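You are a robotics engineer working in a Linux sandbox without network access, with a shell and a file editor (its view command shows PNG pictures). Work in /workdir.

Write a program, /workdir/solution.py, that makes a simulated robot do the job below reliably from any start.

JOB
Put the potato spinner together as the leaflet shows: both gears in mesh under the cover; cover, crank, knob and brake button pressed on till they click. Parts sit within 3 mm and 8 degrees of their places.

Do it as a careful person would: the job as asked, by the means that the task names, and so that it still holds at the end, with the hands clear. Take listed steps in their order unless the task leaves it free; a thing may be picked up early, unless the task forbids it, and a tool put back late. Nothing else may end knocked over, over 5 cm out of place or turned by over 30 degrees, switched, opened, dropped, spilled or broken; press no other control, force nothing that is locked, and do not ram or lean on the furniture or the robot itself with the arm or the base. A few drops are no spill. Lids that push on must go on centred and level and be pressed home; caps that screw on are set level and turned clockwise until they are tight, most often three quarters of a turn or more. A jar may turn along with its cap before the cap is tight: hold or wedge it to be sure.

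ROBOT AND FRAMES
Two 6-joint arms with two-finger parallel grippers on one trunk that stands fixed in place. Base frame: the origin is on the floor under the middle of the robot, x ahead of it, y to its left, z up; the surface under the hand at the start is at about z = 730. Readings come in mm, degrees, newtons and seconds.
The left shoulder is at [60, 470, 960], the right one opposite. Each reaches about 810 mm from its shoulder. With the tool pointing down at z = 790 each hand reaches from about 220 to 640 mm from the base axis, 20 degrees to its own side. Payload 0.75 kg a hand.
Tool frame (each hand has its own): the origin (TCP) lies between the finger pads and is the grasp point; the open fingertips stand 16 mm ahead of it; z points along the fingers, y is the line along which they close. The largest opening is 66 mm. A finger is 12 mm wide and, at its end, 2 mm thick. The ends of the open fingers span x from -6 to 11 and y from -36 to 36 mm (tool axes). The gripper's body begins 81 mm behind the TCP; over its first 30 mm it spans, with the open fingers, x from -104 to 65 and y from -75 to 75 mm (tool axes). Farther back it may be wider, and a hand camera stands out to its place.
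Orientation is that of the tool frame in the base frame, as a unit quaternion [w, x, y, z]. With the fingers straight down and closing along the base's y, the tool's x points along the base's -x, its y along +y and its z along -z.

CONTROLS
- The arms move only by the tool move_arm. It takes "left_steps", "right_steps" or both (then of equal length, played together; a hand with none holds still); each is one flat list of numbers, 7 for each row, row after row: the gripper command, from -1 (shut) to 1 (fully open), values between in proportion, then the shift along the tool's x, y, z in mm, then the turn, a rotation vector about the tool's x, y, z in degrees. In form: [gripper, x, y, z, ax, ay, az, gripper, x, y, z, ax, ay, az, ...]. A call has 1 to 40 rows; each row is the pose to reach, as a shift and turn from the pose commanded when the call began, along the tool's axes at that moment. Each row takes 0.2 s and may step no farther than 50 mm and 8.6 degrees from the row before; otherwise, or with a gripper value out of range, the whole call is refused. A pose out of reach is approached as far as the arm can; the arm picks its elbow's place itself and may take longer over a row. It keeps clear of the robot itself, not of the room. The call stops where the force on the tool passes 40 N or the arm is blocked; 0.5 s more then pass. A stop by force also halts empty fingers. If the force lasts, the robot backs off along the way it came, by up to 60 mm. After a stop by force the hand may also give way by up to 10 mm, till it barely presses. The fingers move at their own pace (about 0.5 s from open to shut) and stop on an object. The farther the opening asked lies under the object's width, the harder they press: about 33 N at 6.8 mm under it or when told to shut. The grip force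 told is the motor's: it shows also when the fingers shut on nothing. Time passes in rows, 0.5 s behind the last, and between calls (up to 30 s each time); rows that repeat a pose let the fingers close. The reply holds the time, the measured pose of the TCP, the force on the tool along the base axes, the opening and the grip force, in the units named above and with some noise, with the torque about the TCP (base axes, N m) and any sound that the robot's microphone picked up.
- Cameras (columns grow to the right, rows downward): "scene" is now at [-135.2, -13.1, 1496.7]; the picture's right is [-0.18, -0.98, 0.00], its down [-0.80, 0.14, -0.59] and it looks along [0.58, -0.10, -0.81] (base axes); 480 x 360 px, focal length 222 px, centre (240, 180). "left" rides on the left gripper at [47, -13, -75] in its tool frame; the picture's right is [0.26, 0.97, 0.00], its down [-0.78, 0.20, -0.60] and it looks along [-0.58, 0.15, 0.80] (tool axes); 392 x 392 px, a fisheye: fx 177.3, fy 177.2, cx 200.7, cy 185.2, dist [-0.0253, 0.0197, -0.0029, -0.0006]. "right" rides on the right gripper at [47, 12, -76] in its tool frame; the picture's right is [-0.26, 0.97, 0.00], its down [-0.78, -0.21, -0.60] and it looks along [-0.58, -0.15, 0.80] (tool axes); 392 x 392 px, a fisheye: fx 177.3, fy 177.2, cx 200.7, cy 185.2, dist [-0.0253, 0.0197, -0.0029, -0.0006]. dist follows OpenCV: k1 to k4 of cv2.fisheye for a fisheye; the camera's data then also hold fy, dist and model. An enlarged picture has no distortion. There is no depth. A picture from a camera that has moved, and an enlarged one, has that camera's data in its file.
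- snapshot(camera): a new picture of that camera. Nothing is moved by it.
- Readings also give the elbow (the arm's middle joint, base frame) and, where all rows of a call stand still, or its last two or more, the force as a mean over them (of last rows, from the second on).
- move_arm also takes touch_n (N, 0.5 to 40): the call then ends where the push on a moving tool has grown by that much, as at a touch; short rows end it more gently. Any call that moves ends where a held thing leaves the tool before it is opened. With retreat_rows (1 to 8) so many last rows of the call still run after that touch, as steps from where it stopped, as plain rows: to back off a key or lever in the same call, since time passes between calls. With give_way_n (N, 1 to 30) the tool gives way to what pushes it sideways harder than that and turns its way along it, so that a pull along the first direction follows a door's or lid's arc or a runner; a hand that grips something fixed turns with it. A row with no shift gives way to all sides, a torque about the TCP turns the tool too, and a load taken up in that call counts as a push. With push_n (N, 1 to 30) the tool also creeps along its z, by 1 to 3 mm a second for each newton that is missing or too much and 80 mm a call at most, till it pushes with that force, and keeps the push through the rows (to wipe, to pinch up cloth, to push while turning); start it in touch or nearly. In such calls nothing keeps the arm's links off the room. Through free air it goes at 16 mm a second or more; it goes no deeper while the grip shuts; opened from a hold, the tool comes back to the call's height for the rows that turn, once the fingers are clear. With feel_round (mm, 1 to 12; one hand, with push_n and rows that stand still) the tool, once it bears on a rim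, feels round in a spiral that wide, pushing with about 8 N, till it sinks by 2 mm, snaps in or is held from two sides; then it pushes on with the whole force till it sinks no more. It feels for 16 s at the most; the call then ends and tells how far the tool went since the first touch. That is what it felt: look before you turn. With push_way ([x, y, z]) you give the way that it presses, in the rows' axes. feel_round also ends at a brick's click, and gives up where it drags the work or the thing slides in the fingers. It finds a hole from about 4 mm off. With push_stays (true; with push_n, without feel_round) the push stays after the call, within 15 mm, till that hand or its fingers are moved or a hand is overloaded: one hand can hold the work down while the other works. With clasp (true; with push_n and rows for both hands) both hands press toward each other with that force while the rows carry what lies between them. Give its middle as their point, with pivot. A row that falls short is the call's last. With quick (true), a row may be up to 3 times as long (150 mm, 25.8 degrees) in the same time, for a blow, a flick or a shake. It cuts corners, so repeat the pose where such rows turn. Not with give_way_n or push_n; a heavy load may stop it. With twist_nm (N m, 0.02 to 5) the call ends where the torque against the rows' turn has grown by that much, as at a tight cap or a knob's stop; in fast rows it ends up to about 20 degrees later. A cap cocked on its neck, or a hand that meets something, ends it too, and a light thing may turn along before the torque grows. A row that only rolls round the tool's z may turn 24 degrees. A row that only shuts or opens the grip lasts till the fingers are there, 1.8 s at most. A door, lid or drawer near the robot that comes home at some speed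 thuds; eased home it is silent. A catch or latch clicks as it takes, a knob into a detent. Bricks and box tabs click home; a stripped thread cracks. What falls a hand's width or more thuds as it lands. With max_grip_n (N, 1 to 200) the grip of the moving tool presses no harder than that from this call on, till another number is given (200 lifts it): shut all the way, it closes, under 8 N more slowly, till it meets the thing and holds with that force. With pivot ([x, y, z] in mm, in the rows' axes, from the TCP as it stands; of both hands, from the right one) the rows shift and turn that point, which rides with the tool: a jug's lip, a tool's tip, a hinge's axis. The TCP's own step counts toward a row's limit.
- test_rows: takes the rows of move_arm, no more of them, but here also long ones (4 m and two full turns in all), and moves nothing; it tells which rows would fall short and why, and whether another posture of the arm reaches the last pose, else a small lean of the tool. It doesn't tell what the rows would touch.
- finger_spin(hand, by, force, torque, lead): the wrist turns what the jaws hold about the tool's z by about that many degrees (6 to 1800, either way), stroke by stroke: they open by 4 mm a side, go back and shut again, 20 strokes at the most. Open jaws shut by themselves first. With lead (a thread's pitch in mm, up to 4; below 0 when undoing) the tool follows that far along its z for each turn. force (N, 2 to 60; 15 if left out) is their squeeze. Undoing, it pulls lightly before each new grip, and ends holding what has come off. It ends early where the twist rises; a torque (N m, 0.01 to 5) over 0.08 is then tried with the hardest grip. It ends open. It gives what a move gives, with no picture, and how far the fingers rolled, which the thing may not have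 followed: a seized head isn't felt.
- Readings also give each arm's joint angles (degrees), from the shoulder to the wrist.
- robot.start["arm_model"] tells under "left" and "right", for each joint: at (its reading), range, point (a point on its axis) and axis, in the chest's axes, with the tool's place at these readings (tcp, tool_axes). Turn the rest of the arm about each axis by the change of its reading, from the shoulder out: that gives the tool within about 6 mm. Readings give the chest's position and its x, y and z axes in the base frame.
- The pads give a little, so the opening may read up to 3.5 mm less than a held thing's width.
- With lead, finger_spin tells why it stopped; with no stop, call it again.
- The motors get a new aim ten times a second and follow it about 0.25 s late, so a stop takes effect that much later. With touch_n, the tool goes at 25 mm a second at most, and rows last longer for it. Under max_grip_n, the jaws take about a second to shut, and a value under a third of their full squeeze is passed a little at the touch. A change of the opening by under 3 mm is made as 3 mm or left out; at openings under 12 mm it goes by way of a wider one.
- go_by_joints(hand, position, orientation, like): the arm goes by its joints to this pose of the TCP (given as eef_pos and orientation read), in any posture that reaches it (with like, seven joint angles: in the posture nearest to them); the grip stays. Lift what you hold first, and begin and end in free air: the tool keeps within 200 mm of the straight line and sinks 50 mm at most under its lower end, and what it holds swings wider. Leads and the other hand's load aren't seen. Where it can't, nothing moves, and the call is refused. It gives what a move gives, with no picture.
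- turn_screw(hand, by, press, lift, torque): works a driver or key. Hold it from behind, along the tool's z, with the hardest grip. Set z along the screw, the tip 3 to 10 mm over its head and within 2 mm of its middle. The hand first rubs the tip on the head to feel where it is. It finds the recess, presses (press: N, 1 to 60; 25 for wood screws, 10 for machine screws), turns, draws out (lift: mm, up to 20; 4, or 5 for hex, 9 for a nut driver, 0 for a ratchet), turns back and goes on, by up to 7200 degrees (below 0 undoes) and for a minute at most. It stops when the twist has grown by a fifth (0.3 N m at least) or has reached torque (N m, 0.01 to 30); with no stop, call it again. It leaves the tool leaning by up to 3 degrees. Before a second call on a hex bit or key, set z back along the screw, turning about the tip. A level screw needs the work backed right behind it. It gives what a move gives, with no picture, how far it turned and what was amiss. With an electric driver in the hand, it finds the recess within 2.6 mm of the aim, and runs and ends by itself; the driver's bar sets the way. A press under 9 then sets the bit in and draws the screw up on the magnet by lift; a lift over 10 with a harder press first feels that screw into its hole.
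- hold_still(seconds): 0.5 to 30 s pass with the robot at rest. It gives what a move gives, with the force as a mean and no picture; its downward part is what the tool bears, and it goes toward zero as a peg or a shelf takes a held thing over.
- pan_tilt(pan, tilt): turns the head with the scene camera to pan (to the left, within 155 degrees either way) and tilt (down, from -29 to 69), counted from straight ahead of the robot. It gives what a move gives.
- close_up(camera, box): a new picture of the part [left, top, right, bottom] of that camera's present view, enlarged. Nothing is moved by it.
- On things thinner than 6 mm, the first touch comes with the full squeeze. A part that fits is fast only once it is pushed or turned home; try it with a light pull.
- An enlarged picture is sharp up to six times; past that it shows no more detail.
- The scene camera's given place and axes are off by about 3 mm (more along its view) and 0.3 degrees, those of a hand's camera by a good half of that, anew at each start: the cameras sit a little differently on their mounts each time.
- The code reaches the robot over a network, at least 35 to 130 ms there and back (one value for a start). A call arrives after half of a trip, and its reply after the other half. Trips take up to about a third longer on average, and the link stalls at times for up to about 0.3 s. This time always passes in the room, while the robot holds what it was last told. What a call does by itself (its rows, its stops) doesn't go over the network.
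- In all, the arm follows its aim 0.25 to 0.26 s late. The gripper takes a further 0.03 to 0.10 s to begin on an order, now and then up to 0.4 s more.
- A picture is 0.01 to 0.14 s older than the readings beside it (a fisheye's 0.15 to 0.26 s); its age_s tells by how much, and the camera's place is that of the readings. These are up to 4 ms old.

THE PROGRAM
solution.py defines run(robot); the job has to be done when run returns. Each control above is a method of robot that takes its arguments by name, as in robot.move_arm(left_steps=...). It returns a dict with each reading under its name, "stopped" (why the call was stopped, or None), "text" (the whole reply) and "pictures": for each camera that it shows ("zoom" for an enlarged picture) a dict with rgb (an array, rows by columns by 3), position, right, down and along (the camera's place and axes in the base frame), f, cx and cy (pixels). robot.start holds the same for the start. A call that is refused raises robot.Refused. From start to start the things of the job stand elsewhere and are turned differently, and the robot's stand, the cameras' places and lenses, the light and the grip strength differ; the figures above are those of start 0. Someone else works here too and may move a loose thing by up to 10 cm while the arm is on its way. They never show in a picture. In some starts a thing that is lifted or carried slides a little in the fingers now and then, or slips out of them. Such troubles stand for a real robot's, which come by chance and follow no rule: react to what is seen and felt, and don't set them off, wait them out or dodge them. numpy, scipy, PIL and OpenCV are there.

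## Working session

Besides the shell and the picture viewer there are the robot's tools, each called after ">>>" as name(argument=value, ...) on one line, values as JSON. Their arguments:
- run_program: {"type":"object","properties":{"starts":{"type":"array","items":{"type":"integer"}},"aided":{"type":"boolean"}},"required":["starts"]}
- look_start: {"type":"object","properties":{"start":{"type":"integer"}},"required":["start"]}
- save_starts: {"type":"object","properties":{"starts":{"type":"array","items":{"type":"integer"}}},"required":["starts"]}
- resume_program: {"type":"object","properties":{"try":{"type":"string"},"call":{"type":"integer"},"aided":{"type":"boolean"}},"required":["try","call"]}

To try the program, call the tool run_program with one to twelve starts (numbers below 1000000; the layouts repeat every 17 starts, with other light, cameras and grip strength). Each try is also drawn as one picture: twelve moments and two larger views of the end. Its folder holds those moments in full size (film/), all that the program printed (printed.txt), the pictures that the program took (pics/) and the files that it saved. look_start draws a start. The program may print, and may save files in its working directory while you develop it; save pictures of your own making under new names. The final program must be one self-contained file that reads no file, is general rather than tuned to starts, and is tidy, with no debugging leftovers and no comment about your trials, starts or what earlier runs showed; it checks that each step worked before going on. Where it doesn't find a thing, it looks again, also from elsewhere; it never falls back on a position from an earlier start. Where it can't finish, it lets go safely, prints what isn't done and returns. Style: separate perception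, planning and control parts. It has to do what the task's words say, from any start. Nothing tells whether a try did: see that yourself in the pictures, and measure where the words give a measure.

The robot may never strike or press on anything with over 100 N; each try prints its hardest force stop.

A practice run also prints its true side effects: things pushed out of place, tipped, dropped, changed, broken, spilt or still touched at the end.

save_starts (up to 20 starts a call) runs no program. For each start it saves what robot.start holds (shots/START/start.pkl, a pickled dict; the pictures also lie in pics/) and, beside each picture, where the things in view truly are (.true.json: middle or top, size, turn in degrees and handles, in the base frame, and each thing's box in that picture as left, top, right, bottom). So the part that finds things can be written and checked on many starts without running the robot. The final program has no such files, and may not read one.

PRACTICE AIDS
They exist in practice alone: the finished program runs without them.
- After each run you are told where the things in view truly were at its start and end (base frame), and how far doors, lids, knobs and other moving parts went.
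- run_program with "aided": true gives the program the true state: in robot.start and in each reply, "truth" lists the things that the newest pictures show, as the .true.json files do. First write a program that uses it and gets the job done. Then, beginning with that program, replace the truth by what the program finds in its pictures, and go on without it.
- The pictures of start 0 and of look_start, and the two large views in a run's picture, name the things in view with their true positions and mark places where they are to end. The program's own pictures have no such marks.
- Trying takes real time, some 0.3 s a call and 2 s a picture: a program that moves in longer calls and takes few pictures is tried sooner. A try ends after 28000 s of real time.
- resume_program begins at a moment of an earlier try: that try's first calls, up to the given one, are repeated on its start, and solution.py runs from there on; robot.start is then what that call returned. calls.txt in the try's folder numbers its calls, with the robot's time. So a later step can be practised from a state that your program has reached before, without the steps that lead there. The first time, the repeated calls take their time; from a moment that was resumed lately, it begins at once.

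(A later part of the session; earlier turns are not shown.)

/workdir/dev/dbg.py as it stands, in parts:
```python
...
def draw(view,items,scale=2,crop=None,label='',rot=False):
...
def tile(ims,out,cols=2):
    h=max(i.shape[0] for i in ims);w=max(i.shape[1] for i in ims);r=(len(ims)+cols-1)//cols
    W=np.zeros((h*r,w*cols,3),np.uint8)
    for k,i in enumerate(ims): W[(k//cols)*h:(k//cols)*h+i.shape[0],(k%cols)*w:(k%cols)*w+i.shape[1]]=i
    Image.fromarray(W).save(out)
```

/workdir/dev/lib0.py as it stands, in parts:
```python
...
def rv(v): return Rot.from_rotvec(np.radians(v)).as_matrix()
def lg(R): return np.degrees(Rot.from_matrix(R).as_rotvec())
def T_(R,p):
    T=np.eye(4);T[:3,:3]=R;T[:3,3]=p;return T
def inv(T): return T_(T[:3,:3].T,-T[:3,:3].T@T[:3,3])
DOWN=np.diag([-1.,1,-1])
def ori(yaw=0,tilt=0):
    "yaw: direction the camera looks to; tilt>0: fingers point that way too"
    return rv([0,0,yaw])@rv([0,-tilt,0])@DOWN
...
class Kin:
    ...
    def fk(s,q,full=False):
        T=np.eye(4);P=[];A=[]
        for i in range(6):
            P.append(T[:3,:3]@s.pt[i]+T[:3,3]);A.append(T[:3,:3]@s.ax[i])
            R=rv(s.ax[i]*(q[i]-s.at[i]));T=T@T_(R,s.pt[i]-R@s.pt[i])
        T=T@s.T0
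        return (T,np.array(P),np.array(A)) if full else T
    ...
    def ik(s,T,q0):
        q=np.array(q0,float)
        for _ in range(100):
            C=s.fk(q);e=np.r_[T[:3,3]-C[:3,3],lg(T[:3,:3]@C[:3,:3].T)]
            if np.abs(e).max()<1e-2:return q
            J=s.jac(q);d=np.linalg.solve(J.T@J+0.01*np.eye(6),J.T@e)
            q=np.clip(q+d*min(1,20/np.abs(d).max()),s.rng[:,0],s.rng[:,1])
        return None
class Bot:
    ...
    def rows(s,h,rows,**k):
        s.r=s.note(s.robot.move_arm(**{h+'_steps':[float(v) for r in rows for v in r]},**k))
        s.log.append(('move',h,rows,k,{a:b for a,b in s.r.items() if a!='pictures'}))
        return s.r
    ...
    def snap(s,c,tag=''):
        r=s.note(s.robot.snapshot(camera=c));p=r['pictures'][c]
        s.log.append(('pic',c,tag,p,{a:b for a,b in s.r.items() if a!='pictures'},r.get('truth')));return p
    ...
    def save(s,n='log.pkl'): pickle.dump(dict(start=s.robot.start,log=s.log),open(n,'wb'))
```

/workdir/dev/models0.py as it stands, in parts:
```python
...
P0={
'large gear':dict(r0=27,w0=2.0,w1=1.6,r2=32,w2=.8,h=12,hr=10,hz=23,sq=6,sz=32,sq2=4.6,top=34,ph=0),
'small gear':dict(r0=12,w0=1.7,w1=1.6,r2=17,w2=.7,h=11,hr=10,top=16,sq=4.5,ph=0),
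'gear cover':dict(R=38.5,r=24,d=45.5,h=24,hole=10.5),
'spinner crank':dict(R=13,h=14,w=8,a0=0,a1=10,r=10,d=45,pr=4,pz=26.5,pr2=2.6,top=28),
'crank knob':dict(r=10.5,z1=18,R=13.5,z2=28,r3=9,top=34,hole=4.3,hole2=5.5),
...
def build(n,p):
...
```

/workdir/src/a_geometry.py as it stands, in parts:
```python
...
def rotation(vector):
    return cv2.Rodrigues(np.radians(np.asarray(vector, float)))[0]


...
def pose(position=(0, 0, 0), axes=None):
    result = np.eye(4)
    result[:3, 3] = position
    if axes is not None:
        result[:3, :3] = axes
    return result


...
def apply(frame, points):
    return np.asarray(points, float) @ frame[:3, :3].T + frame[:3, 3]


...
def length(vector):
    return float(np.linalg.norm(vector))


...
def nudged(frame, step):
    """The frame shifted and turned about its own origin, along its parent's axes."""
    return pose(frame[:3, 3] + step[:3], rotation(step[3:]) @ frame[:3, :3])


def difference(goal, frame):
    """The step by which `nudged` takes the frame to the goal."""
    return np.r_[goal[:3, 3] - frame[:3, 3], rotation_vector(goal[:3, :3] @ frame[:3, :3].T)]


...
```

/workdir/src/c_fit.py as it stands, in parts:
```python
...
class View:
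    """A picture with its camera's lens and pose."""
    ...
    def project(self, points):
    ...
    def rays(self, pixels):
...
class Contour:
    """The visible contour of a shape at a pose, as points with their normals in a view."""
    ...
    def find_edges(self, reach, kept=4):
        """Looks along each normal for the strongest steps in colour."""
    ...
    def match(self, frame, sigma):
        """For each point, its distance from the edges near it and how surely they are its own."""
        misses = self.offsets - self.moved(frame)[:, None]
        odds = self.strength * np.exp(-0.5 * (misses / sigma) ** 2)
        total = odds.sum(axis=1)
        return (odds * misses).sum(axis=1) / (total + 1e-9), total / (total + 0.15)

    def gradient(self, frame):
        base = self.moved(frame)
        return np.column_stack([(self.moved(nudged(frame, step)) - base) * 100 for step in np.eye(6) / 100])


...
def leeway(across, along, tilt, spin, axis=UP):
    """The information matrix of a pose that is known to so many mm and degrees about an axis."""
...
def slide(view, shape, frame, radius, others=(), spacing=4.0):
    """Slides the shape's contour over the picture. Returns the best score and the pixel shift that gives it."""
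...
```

View /workdir/pics/a.png

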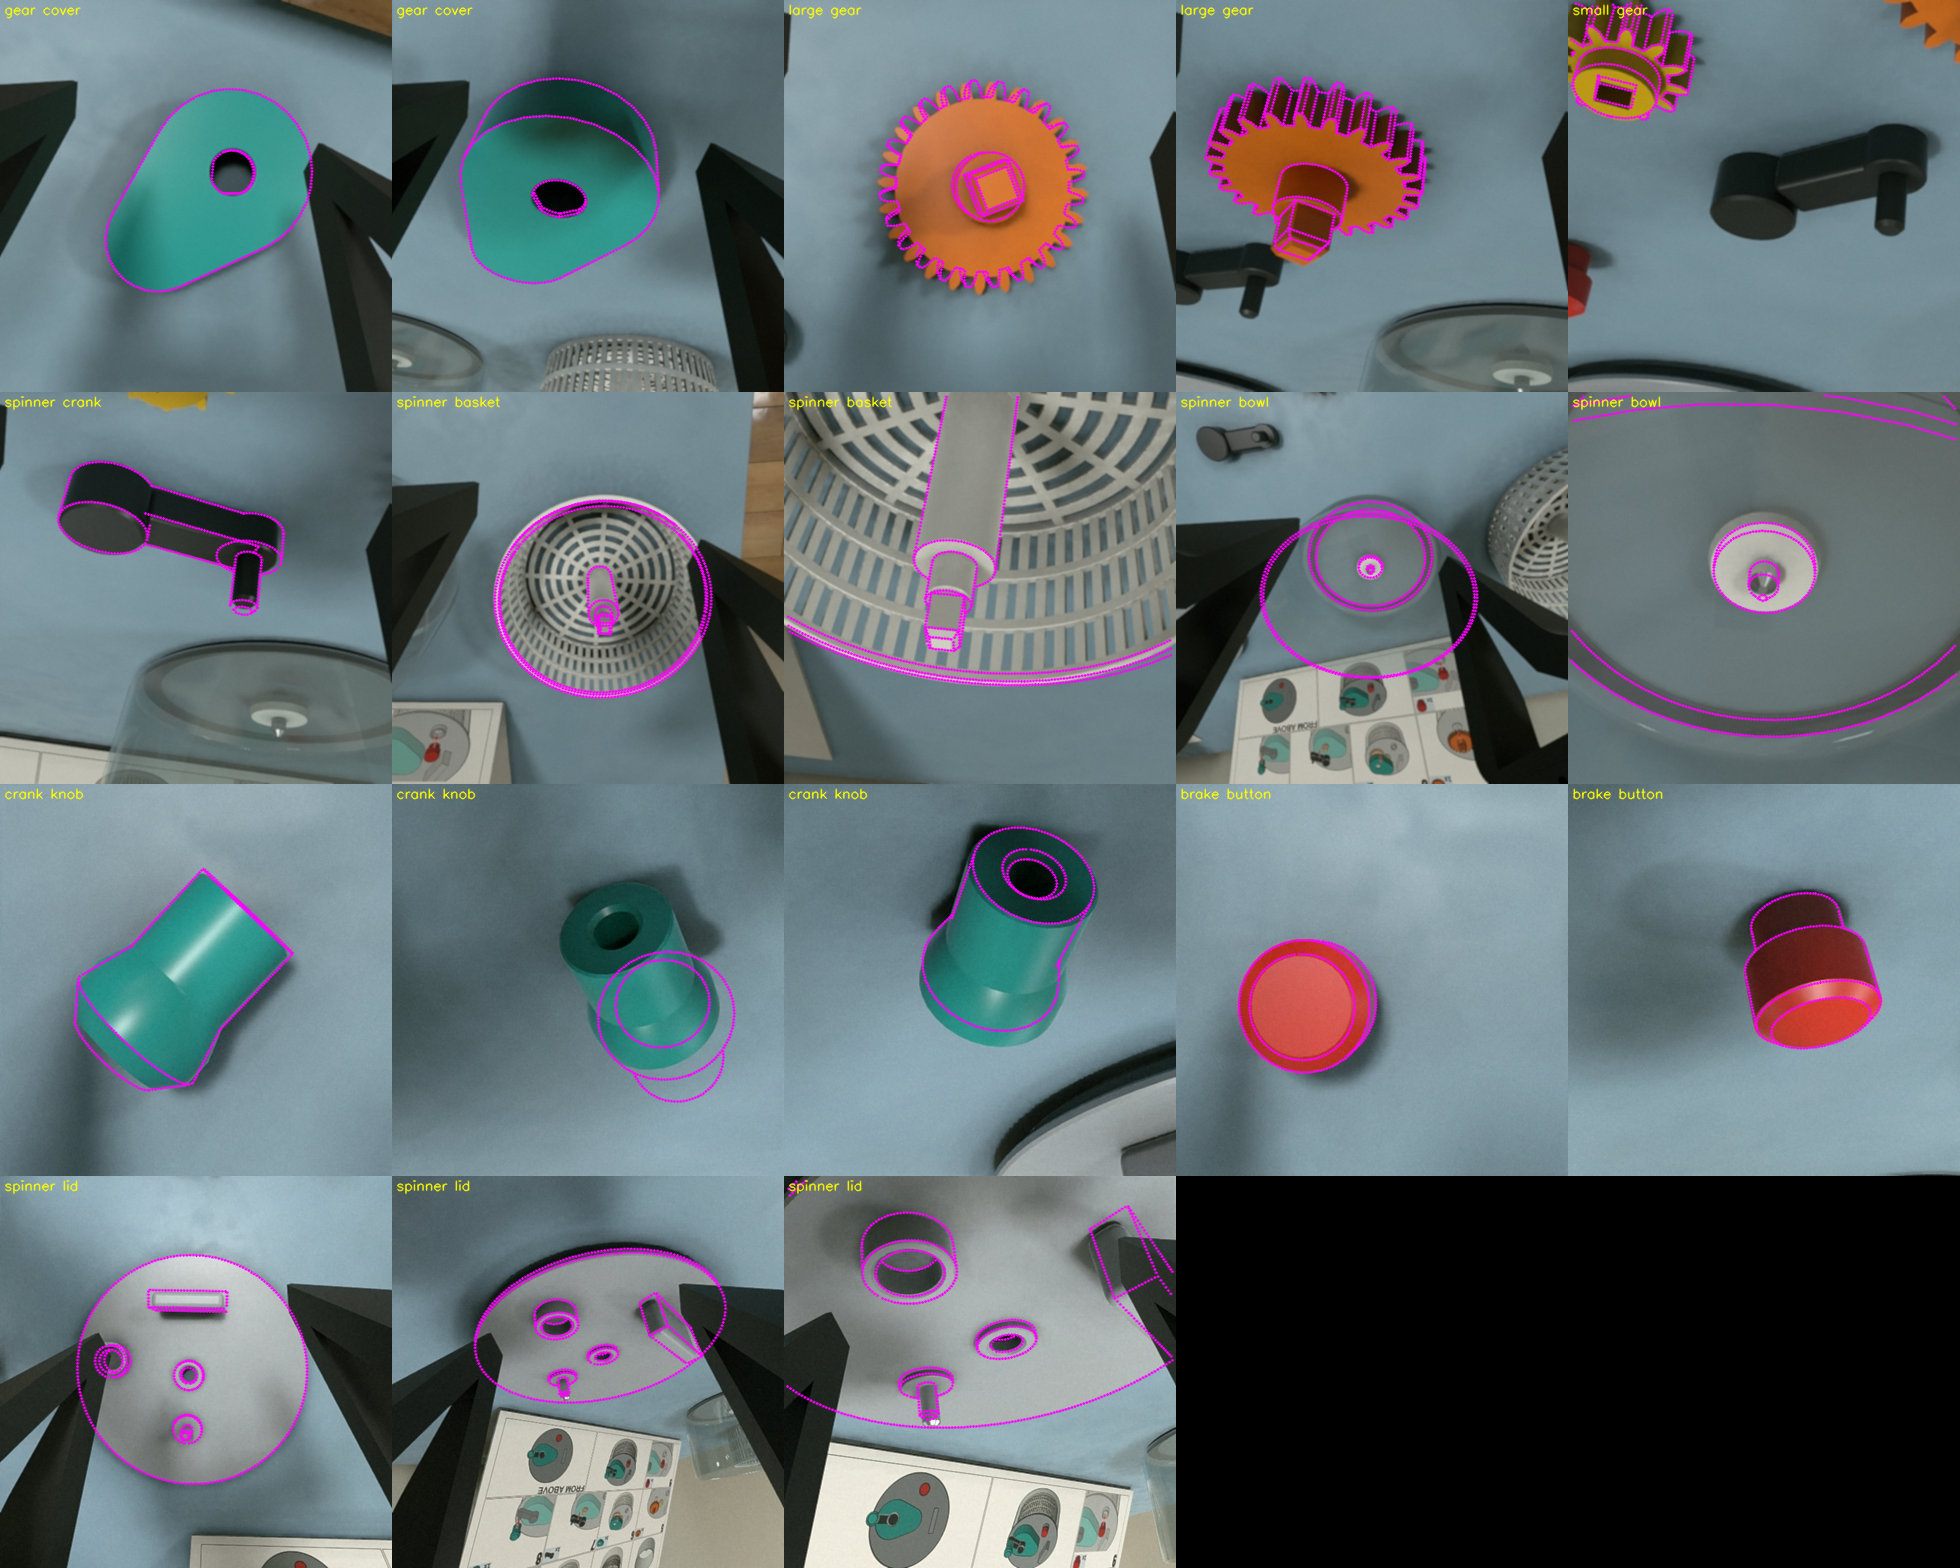

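```bash
cd /workdir/dev; cat > pfit.py <<'E'
from dbg import *
def pfit(build,p,obs,fixed=(),sig0=1.5,stages=(8,5,4,3,3,2.5),priors=None):
    "obs: list of (view,T). returns params, poses"
    p=dict(p);p0=dict(p);keys=[k for k in p if k not in fixed];Ts=[T.copy() for v,T in obs];T0=[T.copy() for T in Ts]
    n=len(keys)+6*len(obs)
    for st in stages:
        s=build(p);cs=[];idx=[]
        for (v,_),T in zip(obs,Ts):
            c=Contour(v,s,T,spacing=2,most=1500);c.find_edges(np.ceil(st));cs.append(c);idx.append((s.last[0][c.keep],s.last[1][c.keep]))
        pts=lambda s,i:s.start[idx[i][0]]+(s.end-s.start)[idx[i][0]]*idx[i][1][:,None]
        J=[np.zeros((len(c.points),n)) for c in cs]
        for a,k in enumerate(keys):
            q=dict(p);q[k]+=0.003;s2=build(q)
            if len(s2.start)!=len(s.start):print('topology',k);continue
            for i,c in enumerate(cs):
                J[i][:,a]=np.sum((c.view.project(apply(Ts[i],pts(s2,i)))-c.pixels)*c.normals,1)/0.003
        for i,c in enumerate(cs):J[i][:,len(keys)+6*i:len(keys)+6*i+6]=c.gradient(Ts[i])
        J=np.concatenate(J)
        for sg in np.geomspace(st/2,st/4,4):
            s=build(p)
            for i,c in enumerate(cs):c.points=pts(s,i)
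            m,t=map(np.concatenate,zip(*[c.match(T,sg) for c,T in zip(cs,Ts)]))
            w=t/sg**2/5
            H=J.T@(J*w[:,None]);g=J.T@(w*m)
            for a,k in enumerate(keys):H[a,a]+=1/sig0**2;g[a]+=(p0[k]-p[k])/sig0**2
            for i in range(len(obs)):
                o=len(keys)+6*i;Pm=leeway(20,20,4,4) if priors is None else priors[i];H[o:o+6,o:o+6]+=Pm;g[o:o+6]+=Pm@difference(T0[i],Ts[i])
            d=np.linalg.solve(H,g)
            for a,k in enumerate(keys):p[k]+=d[a]
            Ts=[nudged(T,d[len(keys)+6*i:][:6]) for i,T in enumerate(Ts)]
    sd=np.sqrt(np.diag(np.linalg.inv(H)))
    print('score %.2f rms %.2f'%(t.mean(),np.sqrt((t*m*m).sum()/t.sum())),' '.join('%s=%.2f(%.2f)'%(k,p[k],sd[a]) for a,k in enumerate(keys)))
    return p,Ts
def locate0(v,s,T,yaws=(0,),R=160,scales=(0.93,1,1.07)):
    best=None
    for a in yaws:
      for k in scales:
        T1=pose(T[:3,3],rotation([0,0,a])@T[:3,:3])
        T1[:3,3]=v.eye+(T1[:3,3]-v.eye)*k
        sc,d=slide(v,s,T1,R)
        if best is None or sc>best[0]:best=(sc,d,T1,a)
    sc,d,T1,a=best
    c=v.project(T1[:3,3]);T1[:3,3]=v.eye+v.rays(c+d)*length(T1[:3,3]-v.eye)
    return T1
E
cat > t2.py <<'E'
from pfit import *
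from models0 import *
O=pickle.load(open('init1.pkl','rb'))
P0['large gear'].update(ph=7.5,w0=1.7,w1=1.3,w2=.6)
P0['spinner bowl'].update(br=15,f0=68,f1=76)
P0['crank knob'].update(r=10.5,z1=19,R=13.5,z2=29)
fixed={'large gear':['r2'],'small gear':['r2'],'gear cover':['R'],'spinner crank':['R','a0'],'crank knob':['top'],'brake button':['R'],'spinner lid':['R','sk'],'spinner basket':['R','top','r0'],'spinner bowl':['R','z','r0','br']}
ims=[];PP={}
for n in P0:
    obs=[(View(p),T) for m,p,T in O if m==n]
    if n=='large gear': obs=[(v,locate0(v,build(n,P0[n]),T,yaws=(-4,0,4),R=20)) for v,T in obs]
    if n=='crank knob':
        v,T=obs[1]; obs[1]=(v,locate0(v,build(n,P0[n]),T,yaws=(180,),R=60))
    print(n);p,Ts=pfit(lambda p:build(n,p),P0[n],obs,fixed[n],stages=(12,8,8,5,4,3,3,2.5));PP[n]=p
    for (v,_),T in zip(obs,Ts): ims.append(draw(v,[(build(n,p),T)],1.3))
tile(ims[:9],'/workdir/pics/a.png',3);tile(ims[9:],'/workdir/pics/b.png',3)
pickle.dump(PP,open('PP.pkl','wb'))
E
python3 t2.py
```

```text
large gear
score 0.74 rms 0.42 r0=27.10(0.04) w0=1.89(0.03) w1=1.65(0.03) w2=0.63(0.03) h=9.65(0.07) hr=9.83(0.03) hz=21.02(0.09) sq=5.97(0.04) sz=31.84(0.14) sq2=4.56(0.05) top=33.66(0.11) ph=7.97(0.41)
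small gear
score 0.73 rms 0.46 r0=12.10(0.07) w0=1.85(0.05) w1=1.79(0.05) w2=0.65(0.04) h=9.61(0.09) hr=9.86(0.05) top=16.10(0.11) sq=4.21(0.06) ph=0.54(0.90)
gear cover
score 0.78 rms 0.43 r=23.67(0.18) d=45.34(0.27) h=24.16(0.21) hole=10.81(0.05)
spinner crank
score 0.78 rms 0.37 h=15.06(0.17) w=7.63(0.08) a1=11.19(0.12) r=8.85(0.11) d=46.18(0.28) pr=3.76(0.07) pz=26.82(0.27) pr2=2.67(0.17) top=28.12(0.25)
crank knob
score 0.58 rms 0.48 r=11.01(0.03) z1=16.48(0.32) R=13.69(0.05) z2=29.88(0.06) r3=9.76(0.19) hole=5.13(0.08) hole2=4.20(0.05)
brake button
score 0.84 rms 0.24 r=8.91(0.06) z1=11.13(0.10) z2=22.13(0.12) r3=9.02(0.02) top=24.26(0.11)
spinner lid
score 0.70 rms 0.41 t=2.11(0.13) cr=11.45(0.08) ch=2.93(0.11) hole=6.34(0.11) d=45.70(0.14) br=11.69(0.09) bh=3.45(0.14) pr=3.84(0.09) pz=20.01(0.20) sx=-11.97(0.16) sy=-61.60(0.09) sr=12.69(0.05) si=9.43(0.05) sh=9.48(0.10) hx=-56.43(0.10) hw=5.55(0.05) hl=24.50(0.20) hh=25.46(0.17)
spinner basket
score 0.67 rms 0.63 z=75.19(0.24) ri=82.15(0.17) cr=12.46(0.04) cz=77.97(0.15) nr=6.64(0.06) nz=90.39(0.15) sq=4.50(0.06) sz=102.47(0.88) sq2=4.80(0.10)
spinner bowl
score 0.62 rms 0.54 f0=65.06(0.11) f1=76.46(0.12) b0=8.04(0.15) b1=8.54(0.12) pr=4.00(0.06) pz=15.40(0.18) top=19.55(0.37)
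```

View /workdir/pics/a.png

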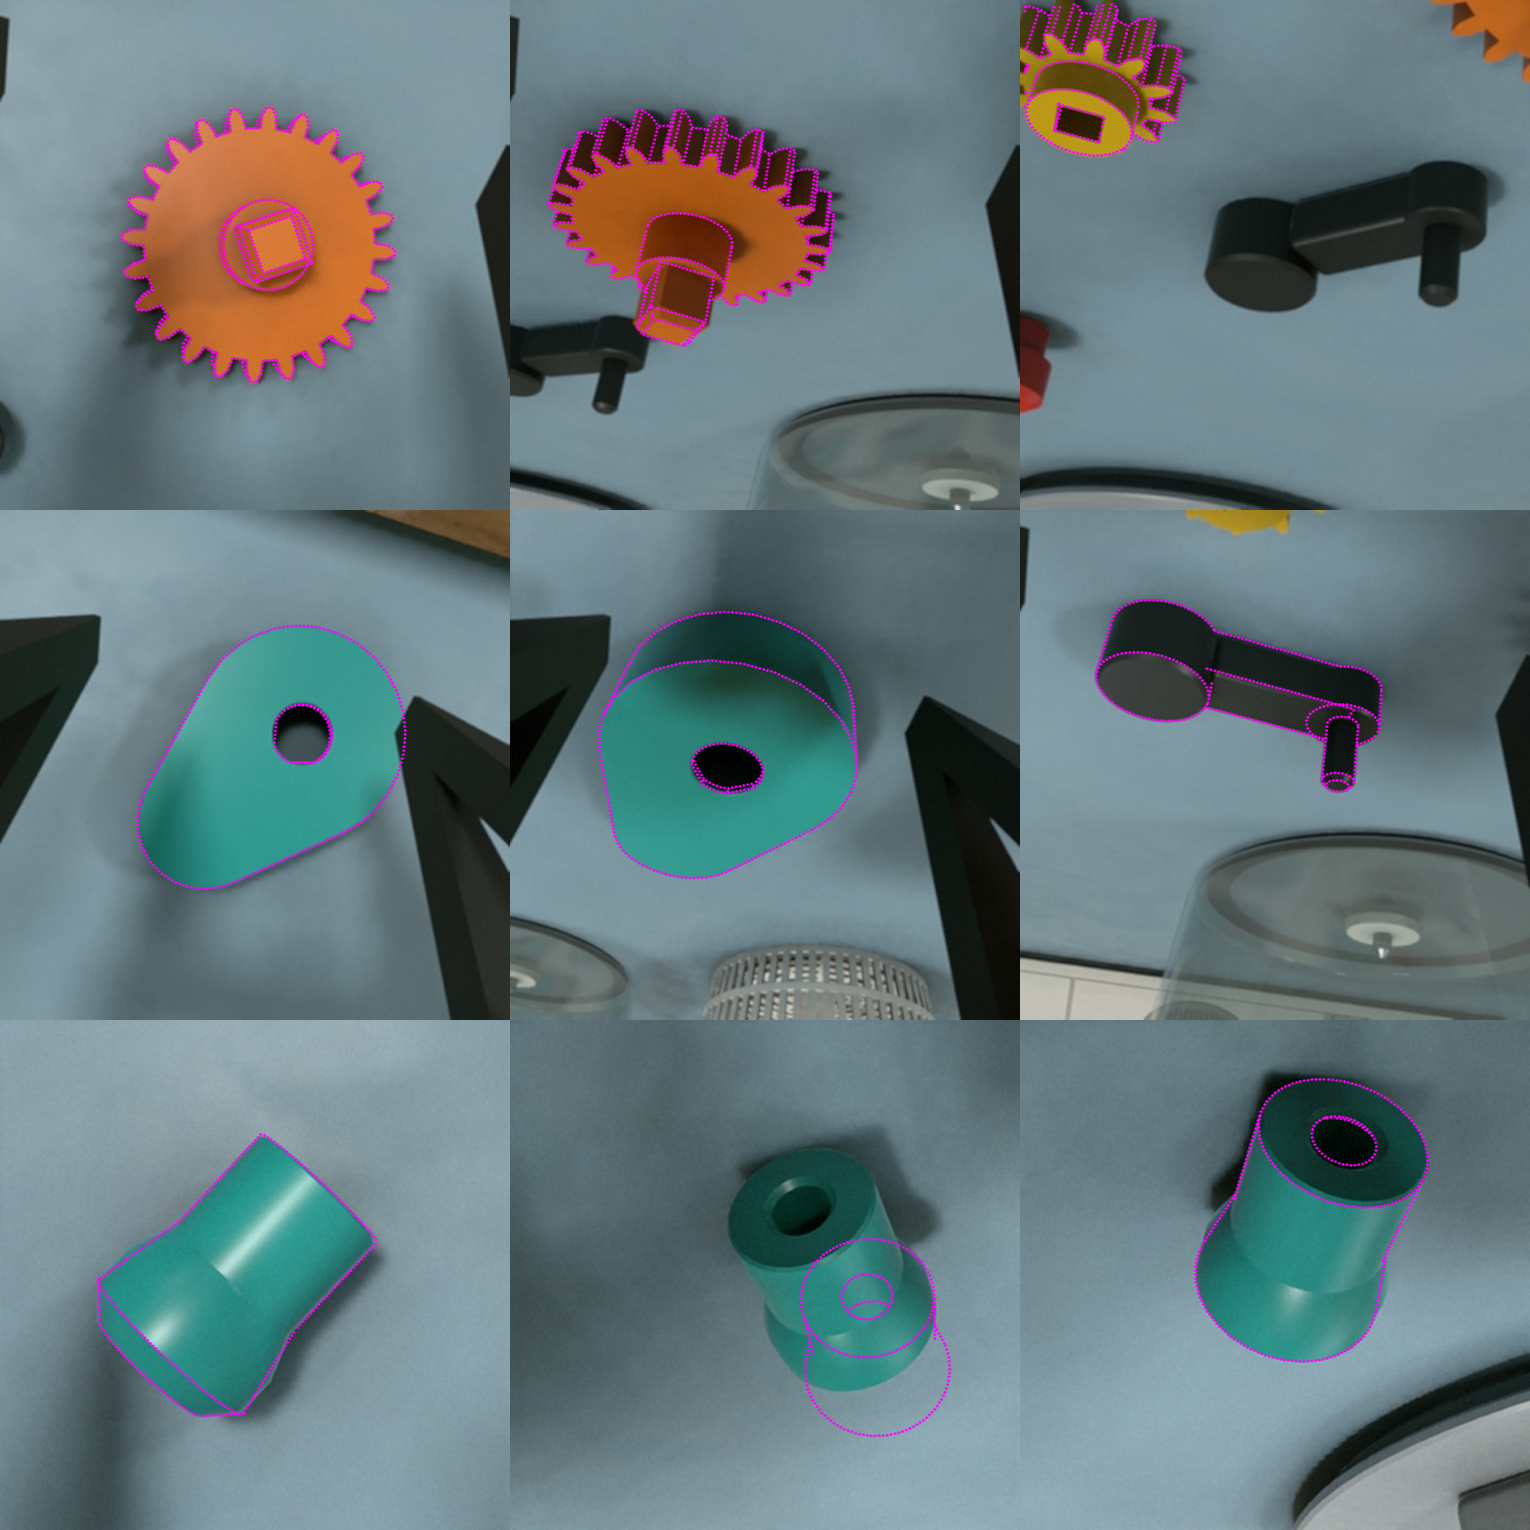

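```bash
cd /workdir; cat > solution.py <<'E'
import sys; sys.path.insert(0,'/workdir/dev')
from lib0 import *
def run(robot):
    b=Bot(robot); np.set_printoptions(precision=2,suppress=True,linewidth=170)
    rng=np.random.default_rng(int(b.T('left')[0,3]*10))
    C={h:b.T(h) for h in b.g}; Q={h:b.q(h) for h in b.g}
    def goq(h,q):
        k=b.kin[h];n=2
        while True:
            Ts=[k.fk(Q[h]+(q-Q[h])*i/n) for i in range(n+1)]
            if all(np.linalg.norm(a[:3,3]-c[:3,3])<35 and np.linalg.norm(lg(a[:3,:3].T@c[:3,:3]))<7 for a,c in zip(Ts,Ts[1:])):break
            n+=1
        Ts=Ts[1:]+[Ts[-1]]*2
        while Ts:
            part,Ts=Ts[:40],Ts[40:]
            r=b.rows(h,[[b.g[h],*(inv(C[h])@T)[:3,3],*lg((inv(C[h])@T)[:3,:3])] for T in part]);C[h]=part[-1]
        Q[h]=q
        b.log.append(('cmd',h,q,C[h]))
        print(h,q,b.q(h)-q,b.T(h)[:3,3]-C[h][:3,3],r['stopped'],r[h+'_contact_force'],[l for l in r['text'].split('\n') if 'short' in l or 'reach' in l])
    bowl=np.array(b.truth['spinner bowl']['centre'])
    home=lambda h:b.kin[h].ik(T_(ori(0,0),[330,430 if h=='left' else -430,1000]),Q[h])
    goq('right',home('right'))
    for h in ('left','right'):
        sg=1 if h=='left' else -1;n=0
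        while n<16:
            p=np.array([rng.uniform(300,bowl[0]+30),sg*rng.uniform(0,380),rng.uniform(885,960)])
            az=np.degrees(np.arctan2(p[1]-sg*470,p[0]-60))
            R=rv([0,0,az])@rv([rng.uniform(-15,15),-rng.uniform(-10,25),0])@rv([0,0,rng.uniform(-130,130)])@DOWN
            q=b.kin[h].ik(T_(R,p),[-sg*sg*abs(az),30,70,0,70,0] )
            if q is None or q[4]<25 or q[2]<25 or abs(q[5])>150:continue
            path=[b.kin[h].fk(Q[h]+(q-Q[h])*t)[:3,3] for t in np.linspace(0,1,10)]
            if min(x[2] for x in path)<880 or max(x[0] for x in path)>bowl[0]+50:continue
            n+=1
            goq(h,q);b.snap(h,'cal')
            if n%4==0:
                d=np.array([3,2,2,4,4,4])*rng.choice([-1,1],6)*np.array([1,-1,0,1,1,1]);d[1]=-2;d[2]=-2
                goq(h,q+d);goq(h,q);b.snap(h,'cal')
                goq(h,q-d*[1,.5,.5,1,1,1]);goq(h,q);b.snap(h,'cal')
        goq(h,home(h))
    b.save()
E
```

```text
(no output)
```

>>> run_program(starts=[0,6,13], aided=true)

```text
start 0: the program ran to its end; ended at 175 s after 115 calls; force stops 0; side effects: none; picture: runs/006_start0/film.png
truly, at the start (base frame, mm): spinner bowl middle [490.0, 43.0, 777.0], turned -91.0 degrees; spinner basket middle [523.0, 249.0, 782.0], turned 83.0 degrees; spinner lid middle [472.0, -266.0, 749.0], turned -7.0 degrees; small gear middle [261.0, -9.0, 738.0], turned 25.0 degrees; large gear middle [300.0, 86.0, 747.0], turned -168.0 degrees; gear cover middle [292.0, 229.0, 742.0], turned 146.0 degrees; spinner crank middle [327.0, -10.0, 744.0], turned 74.0 degrees; crank knob middle [297.0, -224.0, 743.0], turned 121.0 degrees; brake button middle [309.0, -133.0, 742.0], turned -158.0 degrees; yellow silk gerbera middle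 [335.0, -512.0, 759.0], turned 106.0 degrees
truly, at the end (base frame, mm): spinner bowl middle [490.0, 43.0, 777.0], turned -91.0 degrees; spinner basket middle [523.0, 249.0, 782.0], turned 83.0 degrees; spinner lid middle [472.0, -266.0, 749.0], turned -7.0 degrees; small gear middle [261.0, -9.0, 738.0], turned 25.0 degrees; large gear middle [300.0, 86.0, 747.0], turned -168.0 degrees; gear cover middle [292.0, 229.0, 742.0], turned 146.0 degrees; spinner crank middle [327.0, -10.0, 744.0], turned 74.0 degrees; crank knob middle [297.0, -224.0, 743.0], turned 121.0 degrees; brake button middle [309.0, -133.0, 742.0], turned -158.0 degrees; yellow silk gerbera middle [335.0, -512.0, 759.0], turned 106.0 degrees; yellow silk gerbera middle [445.0, -512.0, 759.0], turned 106.0 degrees; wooden flower rest middle [390.0, -542.0, 746.0], turned -90.0 degrees; yellow silk gerbera middle [280.0, -572.0, 759.0], turned -74.0 degrees; yellow silk gerbera middle [390.0, -572.0, 759.0], turned -74.0 degrees; yellow silk gerbera middle [500.0, -572.0, 759.0], turned -74.0 degrees; marble foot middle [400.0, -785.0, 745.0], turned 0.0 degrees
t [21.86 17.27 97.82 -7.28 81.95 30.63] [ 0.14 -0.27 -0.62  0.48  0.25 -0.63] [1.44 2.89 3.85] None [0.0, -0.1, 1.0] []
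right [ 24.86  16.27  96.82 -11.28  77.95  26.63] [-0.46  0.83  0.18  0.58  0.25 -0.23] [-2.64 -2.5  -6.18] None [0.2, -0.4, -2.9] []
right [ 59.42  32.9   77.64 -16.97  57.69 -41.1 ] [-0.02 -0.3   0.36 -0.13  0.81  0.6 ] [-1.63 -3.82  0.46] None [-4.3, -8.4, 1.5] []
right [ 54.51  41.23  48.84  -0.26  99.93 -13.67] [ 0.29  0.37 -1.14 -0.34  0.97 -0.43] [-1.06  0.7   2.42] None [-7.7, -12.0, -2.7] []
right [ 17.11  24.07  89.08  13.69  70.16 -49.15] [0.49 0.73 0.12 0.31 0.04 0.65] [-3.54  3.41 -6.17] None [7.1, 1.6, -2.0] []
right [ 19.52 -17.75 132.54  -3.32  47.37  55.91] [-0.52  0.35 -0.14  1.12 -0.07 -0.81] [ 0.46  0.32 -0.81] None [5.6, 0.3, 0.8] []
right [ 16.52 -19.75 130.54  -7.32  43.37  59.91] [-0.22  0.25  0.26  1.32  0.43 -1.31] [-3.81  0.6  -4.12] None [1.1, 1.0, -1.9] []
right [ 19.52 -17.75 132.54  -3.32  47.37  55.91] [-0.52 -0.45 -0.04  0.72 -0.37 -0.11] [ 1.06 -0.38  3.19] None [1.0, -0.4, 1.9] []
right [ 22.52 -16.75 133.54   0.68  51.37  51.91] [-0.42 -0.45 -0.14  0.62  0.03 -0.31] [ 0.7  -0.43  3.04] None [0.0, -0.9, 3.1] []
right [ 19.52 -17.75 132.54  -3.32  47.37  55.91] [-0.02 -0.05  0.86  1.02  0.03 -0.81] [-5.84  0.42 -4.71] None [1.5, 0.1, -3.0] []
right [52.42 21.52 81.73 -5.54 75.15  3.85] [-0.22 -0.52  0.57  0.04  0.05  0.35] [-0.63 -3.61  1.37] None [-5.1, -6.4, -1.9] []
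right [ 11.19   8.96 101.78   8.45  52.47 117.99] [ 0.11  0.74  0.12  0.85 -0.07 -0.79] [-2.03  2.47 -6.08] None [8.3, 1.9, -1.1] []
right [44.79 20.12 94.95  9.22 61.71 12.86] [-0.29 -0.52  0.45 -0.12  0.09  0.44] [ 0.31 -3.7   2.  ] None [-5.5, -5.5, -1.0] []
right [ 13.32   4.41 109.25   7.96  76.01  94.32] [-0.02  0.79 -0.35  0.84 -0.21 -0.92] [ 1.57  2.85 -2.69] None [7.3, 2.1, -0.1] []
right [ 10.32   2.41 107.25   3.96  80.01  98.32] [-0.12  0.99  0.25  0.64 -0.01 -0.72] [-1.83  1.41 -6.38] None [0.5, 0.1, -3.9] []
right [ 13.32   4.41 109.25   7.96  76.01  94.32] [-0.32 -0.21 -0.65  0.24  0.49  0.08] [ 2.17 -0.75  4.01] None [0.6, -0.6, 2.1] []
right [ 16.32   5.41 110.25  11.96  72.01  90.32] [-0.32 -0.31 -0.55  0.34  0.29 -0.12] [ 2.16 -0.59  4.46] None [0.8, 0.2, 2.2] []
right [ 13.32   4.41 109.25   7.96  76.01  94.32] [ 0.08  0.69  0.35  0.74  0.29 -0.62] [-4.03  2.15 -4.49] None [-0.9, 0.4, -3.9] []
right [  8.4  -15.01 117.59   0.    77.46   8.38] [-0.3   0.51 -0.09  0.9  -0.16 -0.58] [ 0.9  1.7 -1.7] None [6.1, 1.9, 1.0] []

start 6: the program ran to its end; ended at 181 s after 115 calls; force stops 0; side effects: none; picture: runs/006_start6/film.png
truly, at the start (base frame, mm): spinner bowl middle [489.0, 73.0, 777.0], turned -88.0 degrees; spinner basket middle [503.0, 301.0, 782.0], turned -119.0 degrees; spinner lid middle [490.0, -191.0, 749.0], turned 1.0 degrees; small gear middle [346.0, 8.0, 738.0], turned 3.0 degrees; large gear middle [340.0, 145.0, 747.0], turned 82.0 degrees; gear cover middle [312.0, 270.0, 742.0], turned -73.0 degrees; spinner crank middle [339.0, -58.0, 744.0], turned 152.0 degrees; crank knob middle [342.0, -184.0, 743.0], turned -58.0 degrees; brake button middle [310.0, -270.0, 742.0], turned 133.0 degrees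; yellow silk gerbera middle [385.0, -412.0, 759.0], turned 106.0 degrees; yellow silk gerbera middle [495.0, -412.0, 759.0], turned 106.0 degrees; wooden flower rest middle [440.0, -442.0, 746.0], turned -90.0 degrees; yellow silk gerbera middle [440.0, -472.0, 759.0], turned -74.0 degrees; yellow silk gerbera middle [330.0, -472.0, 759.0], turned -74.0 degrees; spinner leaflet middle [775.0, 50.0, 863.0], turned -84.0 degrees; yellow silk gerbera middle [550.0, -472.0, 759.0], turned -74.0 degrees
truly, at the end (base frame, mm): spinner bowl middle [489.0, 73.0, 777.0], turned -88.0 degrees; spinner basket middle [503.0, 301.0, 782.0], turned -119.0 degrees; spinner lid middle [490.0, -191.0, 749.0], turned 1.0 degrees; small gear middle [346.0, 8.0, 738.0], turned 3.0 degrees; large gear middle [340.0, 145.0, 747.0], turned 82.0 degrees; gear cover middle [312.0, 270.0, 742.0], turned -73.0 degrees; spinner crank middle [339.0, -58.0, 744.0], turned 152.0 degrees; crank knob middle [342.0, -184.0, 743.0], turned -58.0 degrees; brake button middle [310.0, -270.0, 742.0], turned 133.0 degrees; yellow silk gerbera middle [385.0, -412.0, 759.0], turned 106.0 degrees; yellow silk gerbera middle [330.0, -472.0, 759.0], turned -74.0 degrees; wooden flower rest middle [440.0, -442.0, 746.0], turned -90.0 degrees; yellow silk gerbera middle [440.0, -472.0, 759.0], turned -74.0 degrees; yellow silk gerbera middle [495.0, -412.0, 759.0], turned 106.0 degrees; yellow silk gerbera middle [550.0, -472.0, 759.0], turned -74.0 degrees; marble foot middle [450.0, -685.0, 745.0], turned 0.0 degrees
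 3.38  80.11 110.87] [-0.41 -0.16 -0.51 -0.28  0.19 -0.47] [ 4.57 -0.97  3.93] None [0.2, -0.2, 1.5] []
right [ 47.71  31.56  70.91  -0.62  84.11 106.87] [-0.01  0.84  0.19  0.12  0.09  0.13] [-1.39 -1.58 -8.07] None [-0.5, 0.3, -2.8] []
right [  39.11   51.5    35.82   -9.21   95.   -101.96] [ 0.19  0.6  -1.32  0.11  1.   -0.04] [-0.73  1.69  1.32] None [-12.7, -10.4, -1.8] []
right [33.3  30.61 71.48 18.16 56.79 10.41] [ 0.2   1.49 -0.88 -0.36  0.71  0.09] [ -0.07   1.97 -10.46] None [7.6, 5.8, -2.1] []
right [ 36.49  23.02  89.51  -2.08  76.19 -40.56] [-0.29  0.68 -0.21  0.28 -0.29  0.36] [ 1.7  -0.16 -4.42] None [7.6, 5.6, -1.0] []
right [ 13.46   0.12 117.33   5.9   61.36  15.9 ] [ 0.14  0.58 -0.43  0.6   0.04 -0.7 ] [ 1.41  2.99 -1.75] None [7.0, 1.9, -0.9] []
right [ 16.46  -1.88 115.33   9.9   57.36  19.9 ] [-0.06  0.68  0.67  0.7  -0.26 -0.3 ] [-2.92  0.74 -7.08] None [1.3, 0.0, -2.8] []
right [ 13.46   0.12 117.33   5.9   61.36  15.9 ] [ 0.14 -0.22 -0.33  0.9  -0.26 -0.3 ] [2.41 4.39 3.15] None [-0.2, 1.2, 2.1] []
right [ 10.46   1.12 118.33   1.9   65.36  11.9 ] [ 0.24 -0.32 -0.43  0.7  -0.16  0.  ] [2.3  4.17 3.54] None [1.8, 1.3, 2.5] []
right [ 13.46   0.12 117.33   5.9   61.36  15.9 ] [-0.26  0.48  0.57  0.6  -0.16 -0.7 ] [-2.89 -0.91 -5.35] None [1.7, -1.2, -3.2] []
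right [ 53.78  30.57  74.42  16.41  61.71 -41.93] [-0.08 -0.37  0.28 -0.61  0.29  0.43] [ 1.02 -3.18  0.88] None [-6.2, -8.0, -1.2] []
right [35.65 27.08 78.73 -5.61 65.22 78.42] [ 0.15  0.92 -0.33  0.31  0.08 -0.72] [-0.81  2.48 -6.36] None [8.3, 6.7, -1.1] []
right [ 21.17  15.52 103.99  -8.23  51.99 -50.44] [ 0.03  1.08 -0.69  0.63  0.21 -0.16] [ 0.58  2.73 -5.26] None [7.6, 3.4, -1.8] []
right [ 54.73  20.74  90.45 -19.44  50.37  64.33] [ 0.17 -0.44  0.45 -0.16  0.33 -0.13] [-2.07 -2.3   0.89] None [-4.7, -7.2, -0.1] []
right [ 51.73  18.74  88.45 -15.44  54.37  60.33] [ 0.17  1.16 -0.05 -0.06  0.53  0.17] [ -1.61  -0.96 -10.8 ] None [-0.3, -0.1, -5.0] []
right [ 54.73  20.74  90.45 -19.44  50.37  64.33] [-0.03 -0.54 -0.15 -0.26  0.13 -0.23] [ 1.43 -0.2   5.99] None [-0.2, 0.0, 2.8] []
right [ 57.73  21.74  91.45 -23.44  46.37  68.33] [-0.23 -0.24 -0.55 -0.26  0.33 -0.13] [ 3.   -0.06  5.34] None [0.2, 1.2, 2.4] []
right [ 54.73  20.74  90.45 -19.44  50.37  64.33] [ 0.27  0.76  0.45 -0.16  0.03  0.17] [-2.77 -1.2  -9.31] None [-1.8, -1.4, -4.3] []
right [  8.42 -14.93 117.56   0.01  77.41   8.37] [ 0.08  0.03 -0.06  0.49 -0.31 -0.07] [0.91 2.19 0.  ] None [5.1, 1.4, 1.4] []

start 13: the program ran to its end; ended at 186 s after 115 calls; force stops 0; side effects: none; picture: runs/006_start13/film.png
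truly, at the start (base frame, mm): spinner bowl middle [572.0, -8.0, 777.0], turned -83.0 degrees; spinner basket middle [555.0, 221.0, 782.0], turned -102.0 degrees; spinner lid middle [577.0, -226.0, 749.0], turned 93.0 degrees; small gear middle [420.0, 16.0, 738.0], turned 101.0 degrees; large gear middle [378.0, 100.0, 747.0], turned -89.0 degrees; gear cover middle [367.0, 256.0, 742.0], turned 18.0 degrees; spinner crank middle [382.0, -116.0, 744.0], turned 78.0 degrees; crank knob middle [379.0, -286.0, 743.0], turned 174.0 degrees; brake button middle [395.0, -357.0, 742.0], turned -48.0 degrees; yellow silk gerbera middle [435.0, -512.0, 759.0], turned 106.0 degrees; yellow silk gerbera middle [545.0, -512.0, 759.0], turned 106.0 degrees
truly, at the end (base frame, mm): spinner bowl middle [572.0, -8.0, 777.0], turned -83.0 degrees; spinner basket middle [555.0, 221.0, 782.0], turned -102.0 degrees; spinner lid middle [577.0, -226.0, 749.0], turned 93.0 degrees; small gear middle [420.0, 16.0, 738.0], turned 101.0 degrees; large gear middle [378.0, 100.0, 747.0], turned -89.0 degrees; gear cover middle [367.0, 256.0, 742.0], turned 18.0 degrees; spinner crank middle [382.0, -116.0, 744.0], turned 78.0 degrees; crank knob middle [379.0, -286.0, 743.0], turned 174.0 degrees; brake button middle [395.0, -357.0, 742.0], turned -48.0 degrees; yellow silk gerbera middle [435.0, -512.0, 759.0], turned 106.0 degrees; yellow silk gerbera middle [380.0, -572.0, 759.0], turned -74.0 degrees; yellow silk gerbera middle [545.0, -512.0, 759.0], turned 106.0 degrees; wooden flower rest middle [490.0, -542.0, 746.0], turned -90.0 degrees; yellow silk gerbera middle [490.0, -572.0, 759.0], turned -74.0 degrees; yellow silk gerbera middle [600.0, -572.0, 759.0], turned -74.0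 degrees
.4] []
right [ 19.76  45.98  54.03  -3.4   76.75 -87.47] [ 0.04 -0.08 -0.33  0.4   0.05  0.17] [0.54 1.81 2.67] None [-0.1, -0.7, 2.2] []
right [ 22.76  44.98  53.03   0.6   72.75 -83.47] [-0.06  0.92  0.17  0.5   0.45 -0.23] [ -3.19  -0.81 -10.09] None [-3.9, -1.8, -2.1] []
right [ 27.47  27.2   83.81 -12.14  80.2  116.5 ] [-0.27  0.9  -0.31  0.54 -0.2  -0.3 ] [ 1.15  0.26 -6.26] None [9.5, 3.1, -1.9] []
right [ 34.74  -3.99 117.54 -19.89  55.59 -97.86] [-0.24  0.49 -0.24  0.19  0.01  0.26] [ 1.26 -0.68 -2.  ] None [5.2, 3.9, -0.8] []
right [ 21.61  -7.3  120.13  14.19  73.54  31.17] [ 0.29  0.3  -0.33  0.41  0.06 -0.27] [0.67 2.82 0.4 ] None [3.9, 1.6, 0.1] []
right [ 50.09  26.08  77.96 -14.98  55.69 137.97] [-0.29 -0.48  0.44  0.08  0.51 -0.47] [-0.53 -4.86  1.12] None [-5.1, -5.6, -0.2] []
right [ 47.09  24.08  75.96 -18.98  51.69 141.97] [ 0.01  0.92  0.24  0.28  0.41 -0.67] [ -2.03  -0.89 -12.17] None [0.3, -0.3, -3.0] []
right [ 50.09  26.08  77.96 -14.98  55.69 137.97] [ 0.11 -0.08 -1.06 -0.12  0.81  0.63] [0.87 1.84 6.02] None [-0.7, -0.9, 2.0] []
right [ 53.09  27.08  78.96 -10.98  59.69 133.97] [-0.09  0.22 -1.06 -0.32  0.31  0.73] [4.45 1.78 4.71] None [0.8, -0.1, 1.8] []
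right [ 50.09  26.08  77.96 -14.98  55.69 137.97] [ 0.31  1.22 -0.66 -0.02  0.91 -0.27] [-1.93  1.34 -7.98] None [0.3, 0.6, -3.0] []
right [ 24.02   8.18 103.67  21.39  53.09  79.2 ] [ 0.28  0.02 -0.07  0.11  0.41  0.8 ] [-1.99  1.97  0.3 ] None [6.8, 3.9, -0.1] []
right [ 24.72  16.78 104.39  16.11  42.23  74.73] [-0.32 -0.38 -0.49  0.19  0.47  0.47] [ 2.93 -0.76  5.93] None [0.3, 0.2, 2.8] []
right [ 21.38  31.33  69.2  -15.75  63.92 -36.44] [ 0.32  0.17 -0.3   0.65  0.58  0.14] [-1.94  3.86 -0.93] None [-9.2, -2.5, -0.9] []
right [35.37 20.83 91.77 14.35 68.29 64.16] [-0.17  1.27 -1.07 -0.15  0.31 -0.16] [ 4.07  0.82 -4.74] None [6.5, 4.7, -2.0] []
right [32.37 18.83 89.77 10.35 72.29 60.16] [ 0.53  0.77  0.63  0.25 -0.39  0.44] [-4.51  2.22 -8.55] None [-0.4, 0.8, -3.9] []
right [35.37 20.83 91.77 14.35 68.29 64.16] [ 0.03 -0.33 -0.07 -0.25 -0.19  0.04] [1.47 0.42 2.86] None [1.9, 0.9, 2.4] []
right [38.37 21.83 92.77 18.35 64.29 68.16] [-0.27 -0.63  0.03 -0.05 -0.09 -0.46] [ 1.96 -1.15  4.45] None [0.2, -0.3, 3.1] []
right [35.37 20.83 91.77 14.35 68.29 64.16] [ 0.13  0.37  0.83  0.15 -0.09 -0.06] [-4.23 -1.48 -6.64] None [-1.9, -0.3, -3.5] []
right [  8.4  -14.94 117.54   0.    77.45   8.38] [-0.3  -0.06  0.16  0.9  -0.35 -0.48] [ 0.2  1.4 -0.7] None [5.0, 2.8, 1.3] []
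```

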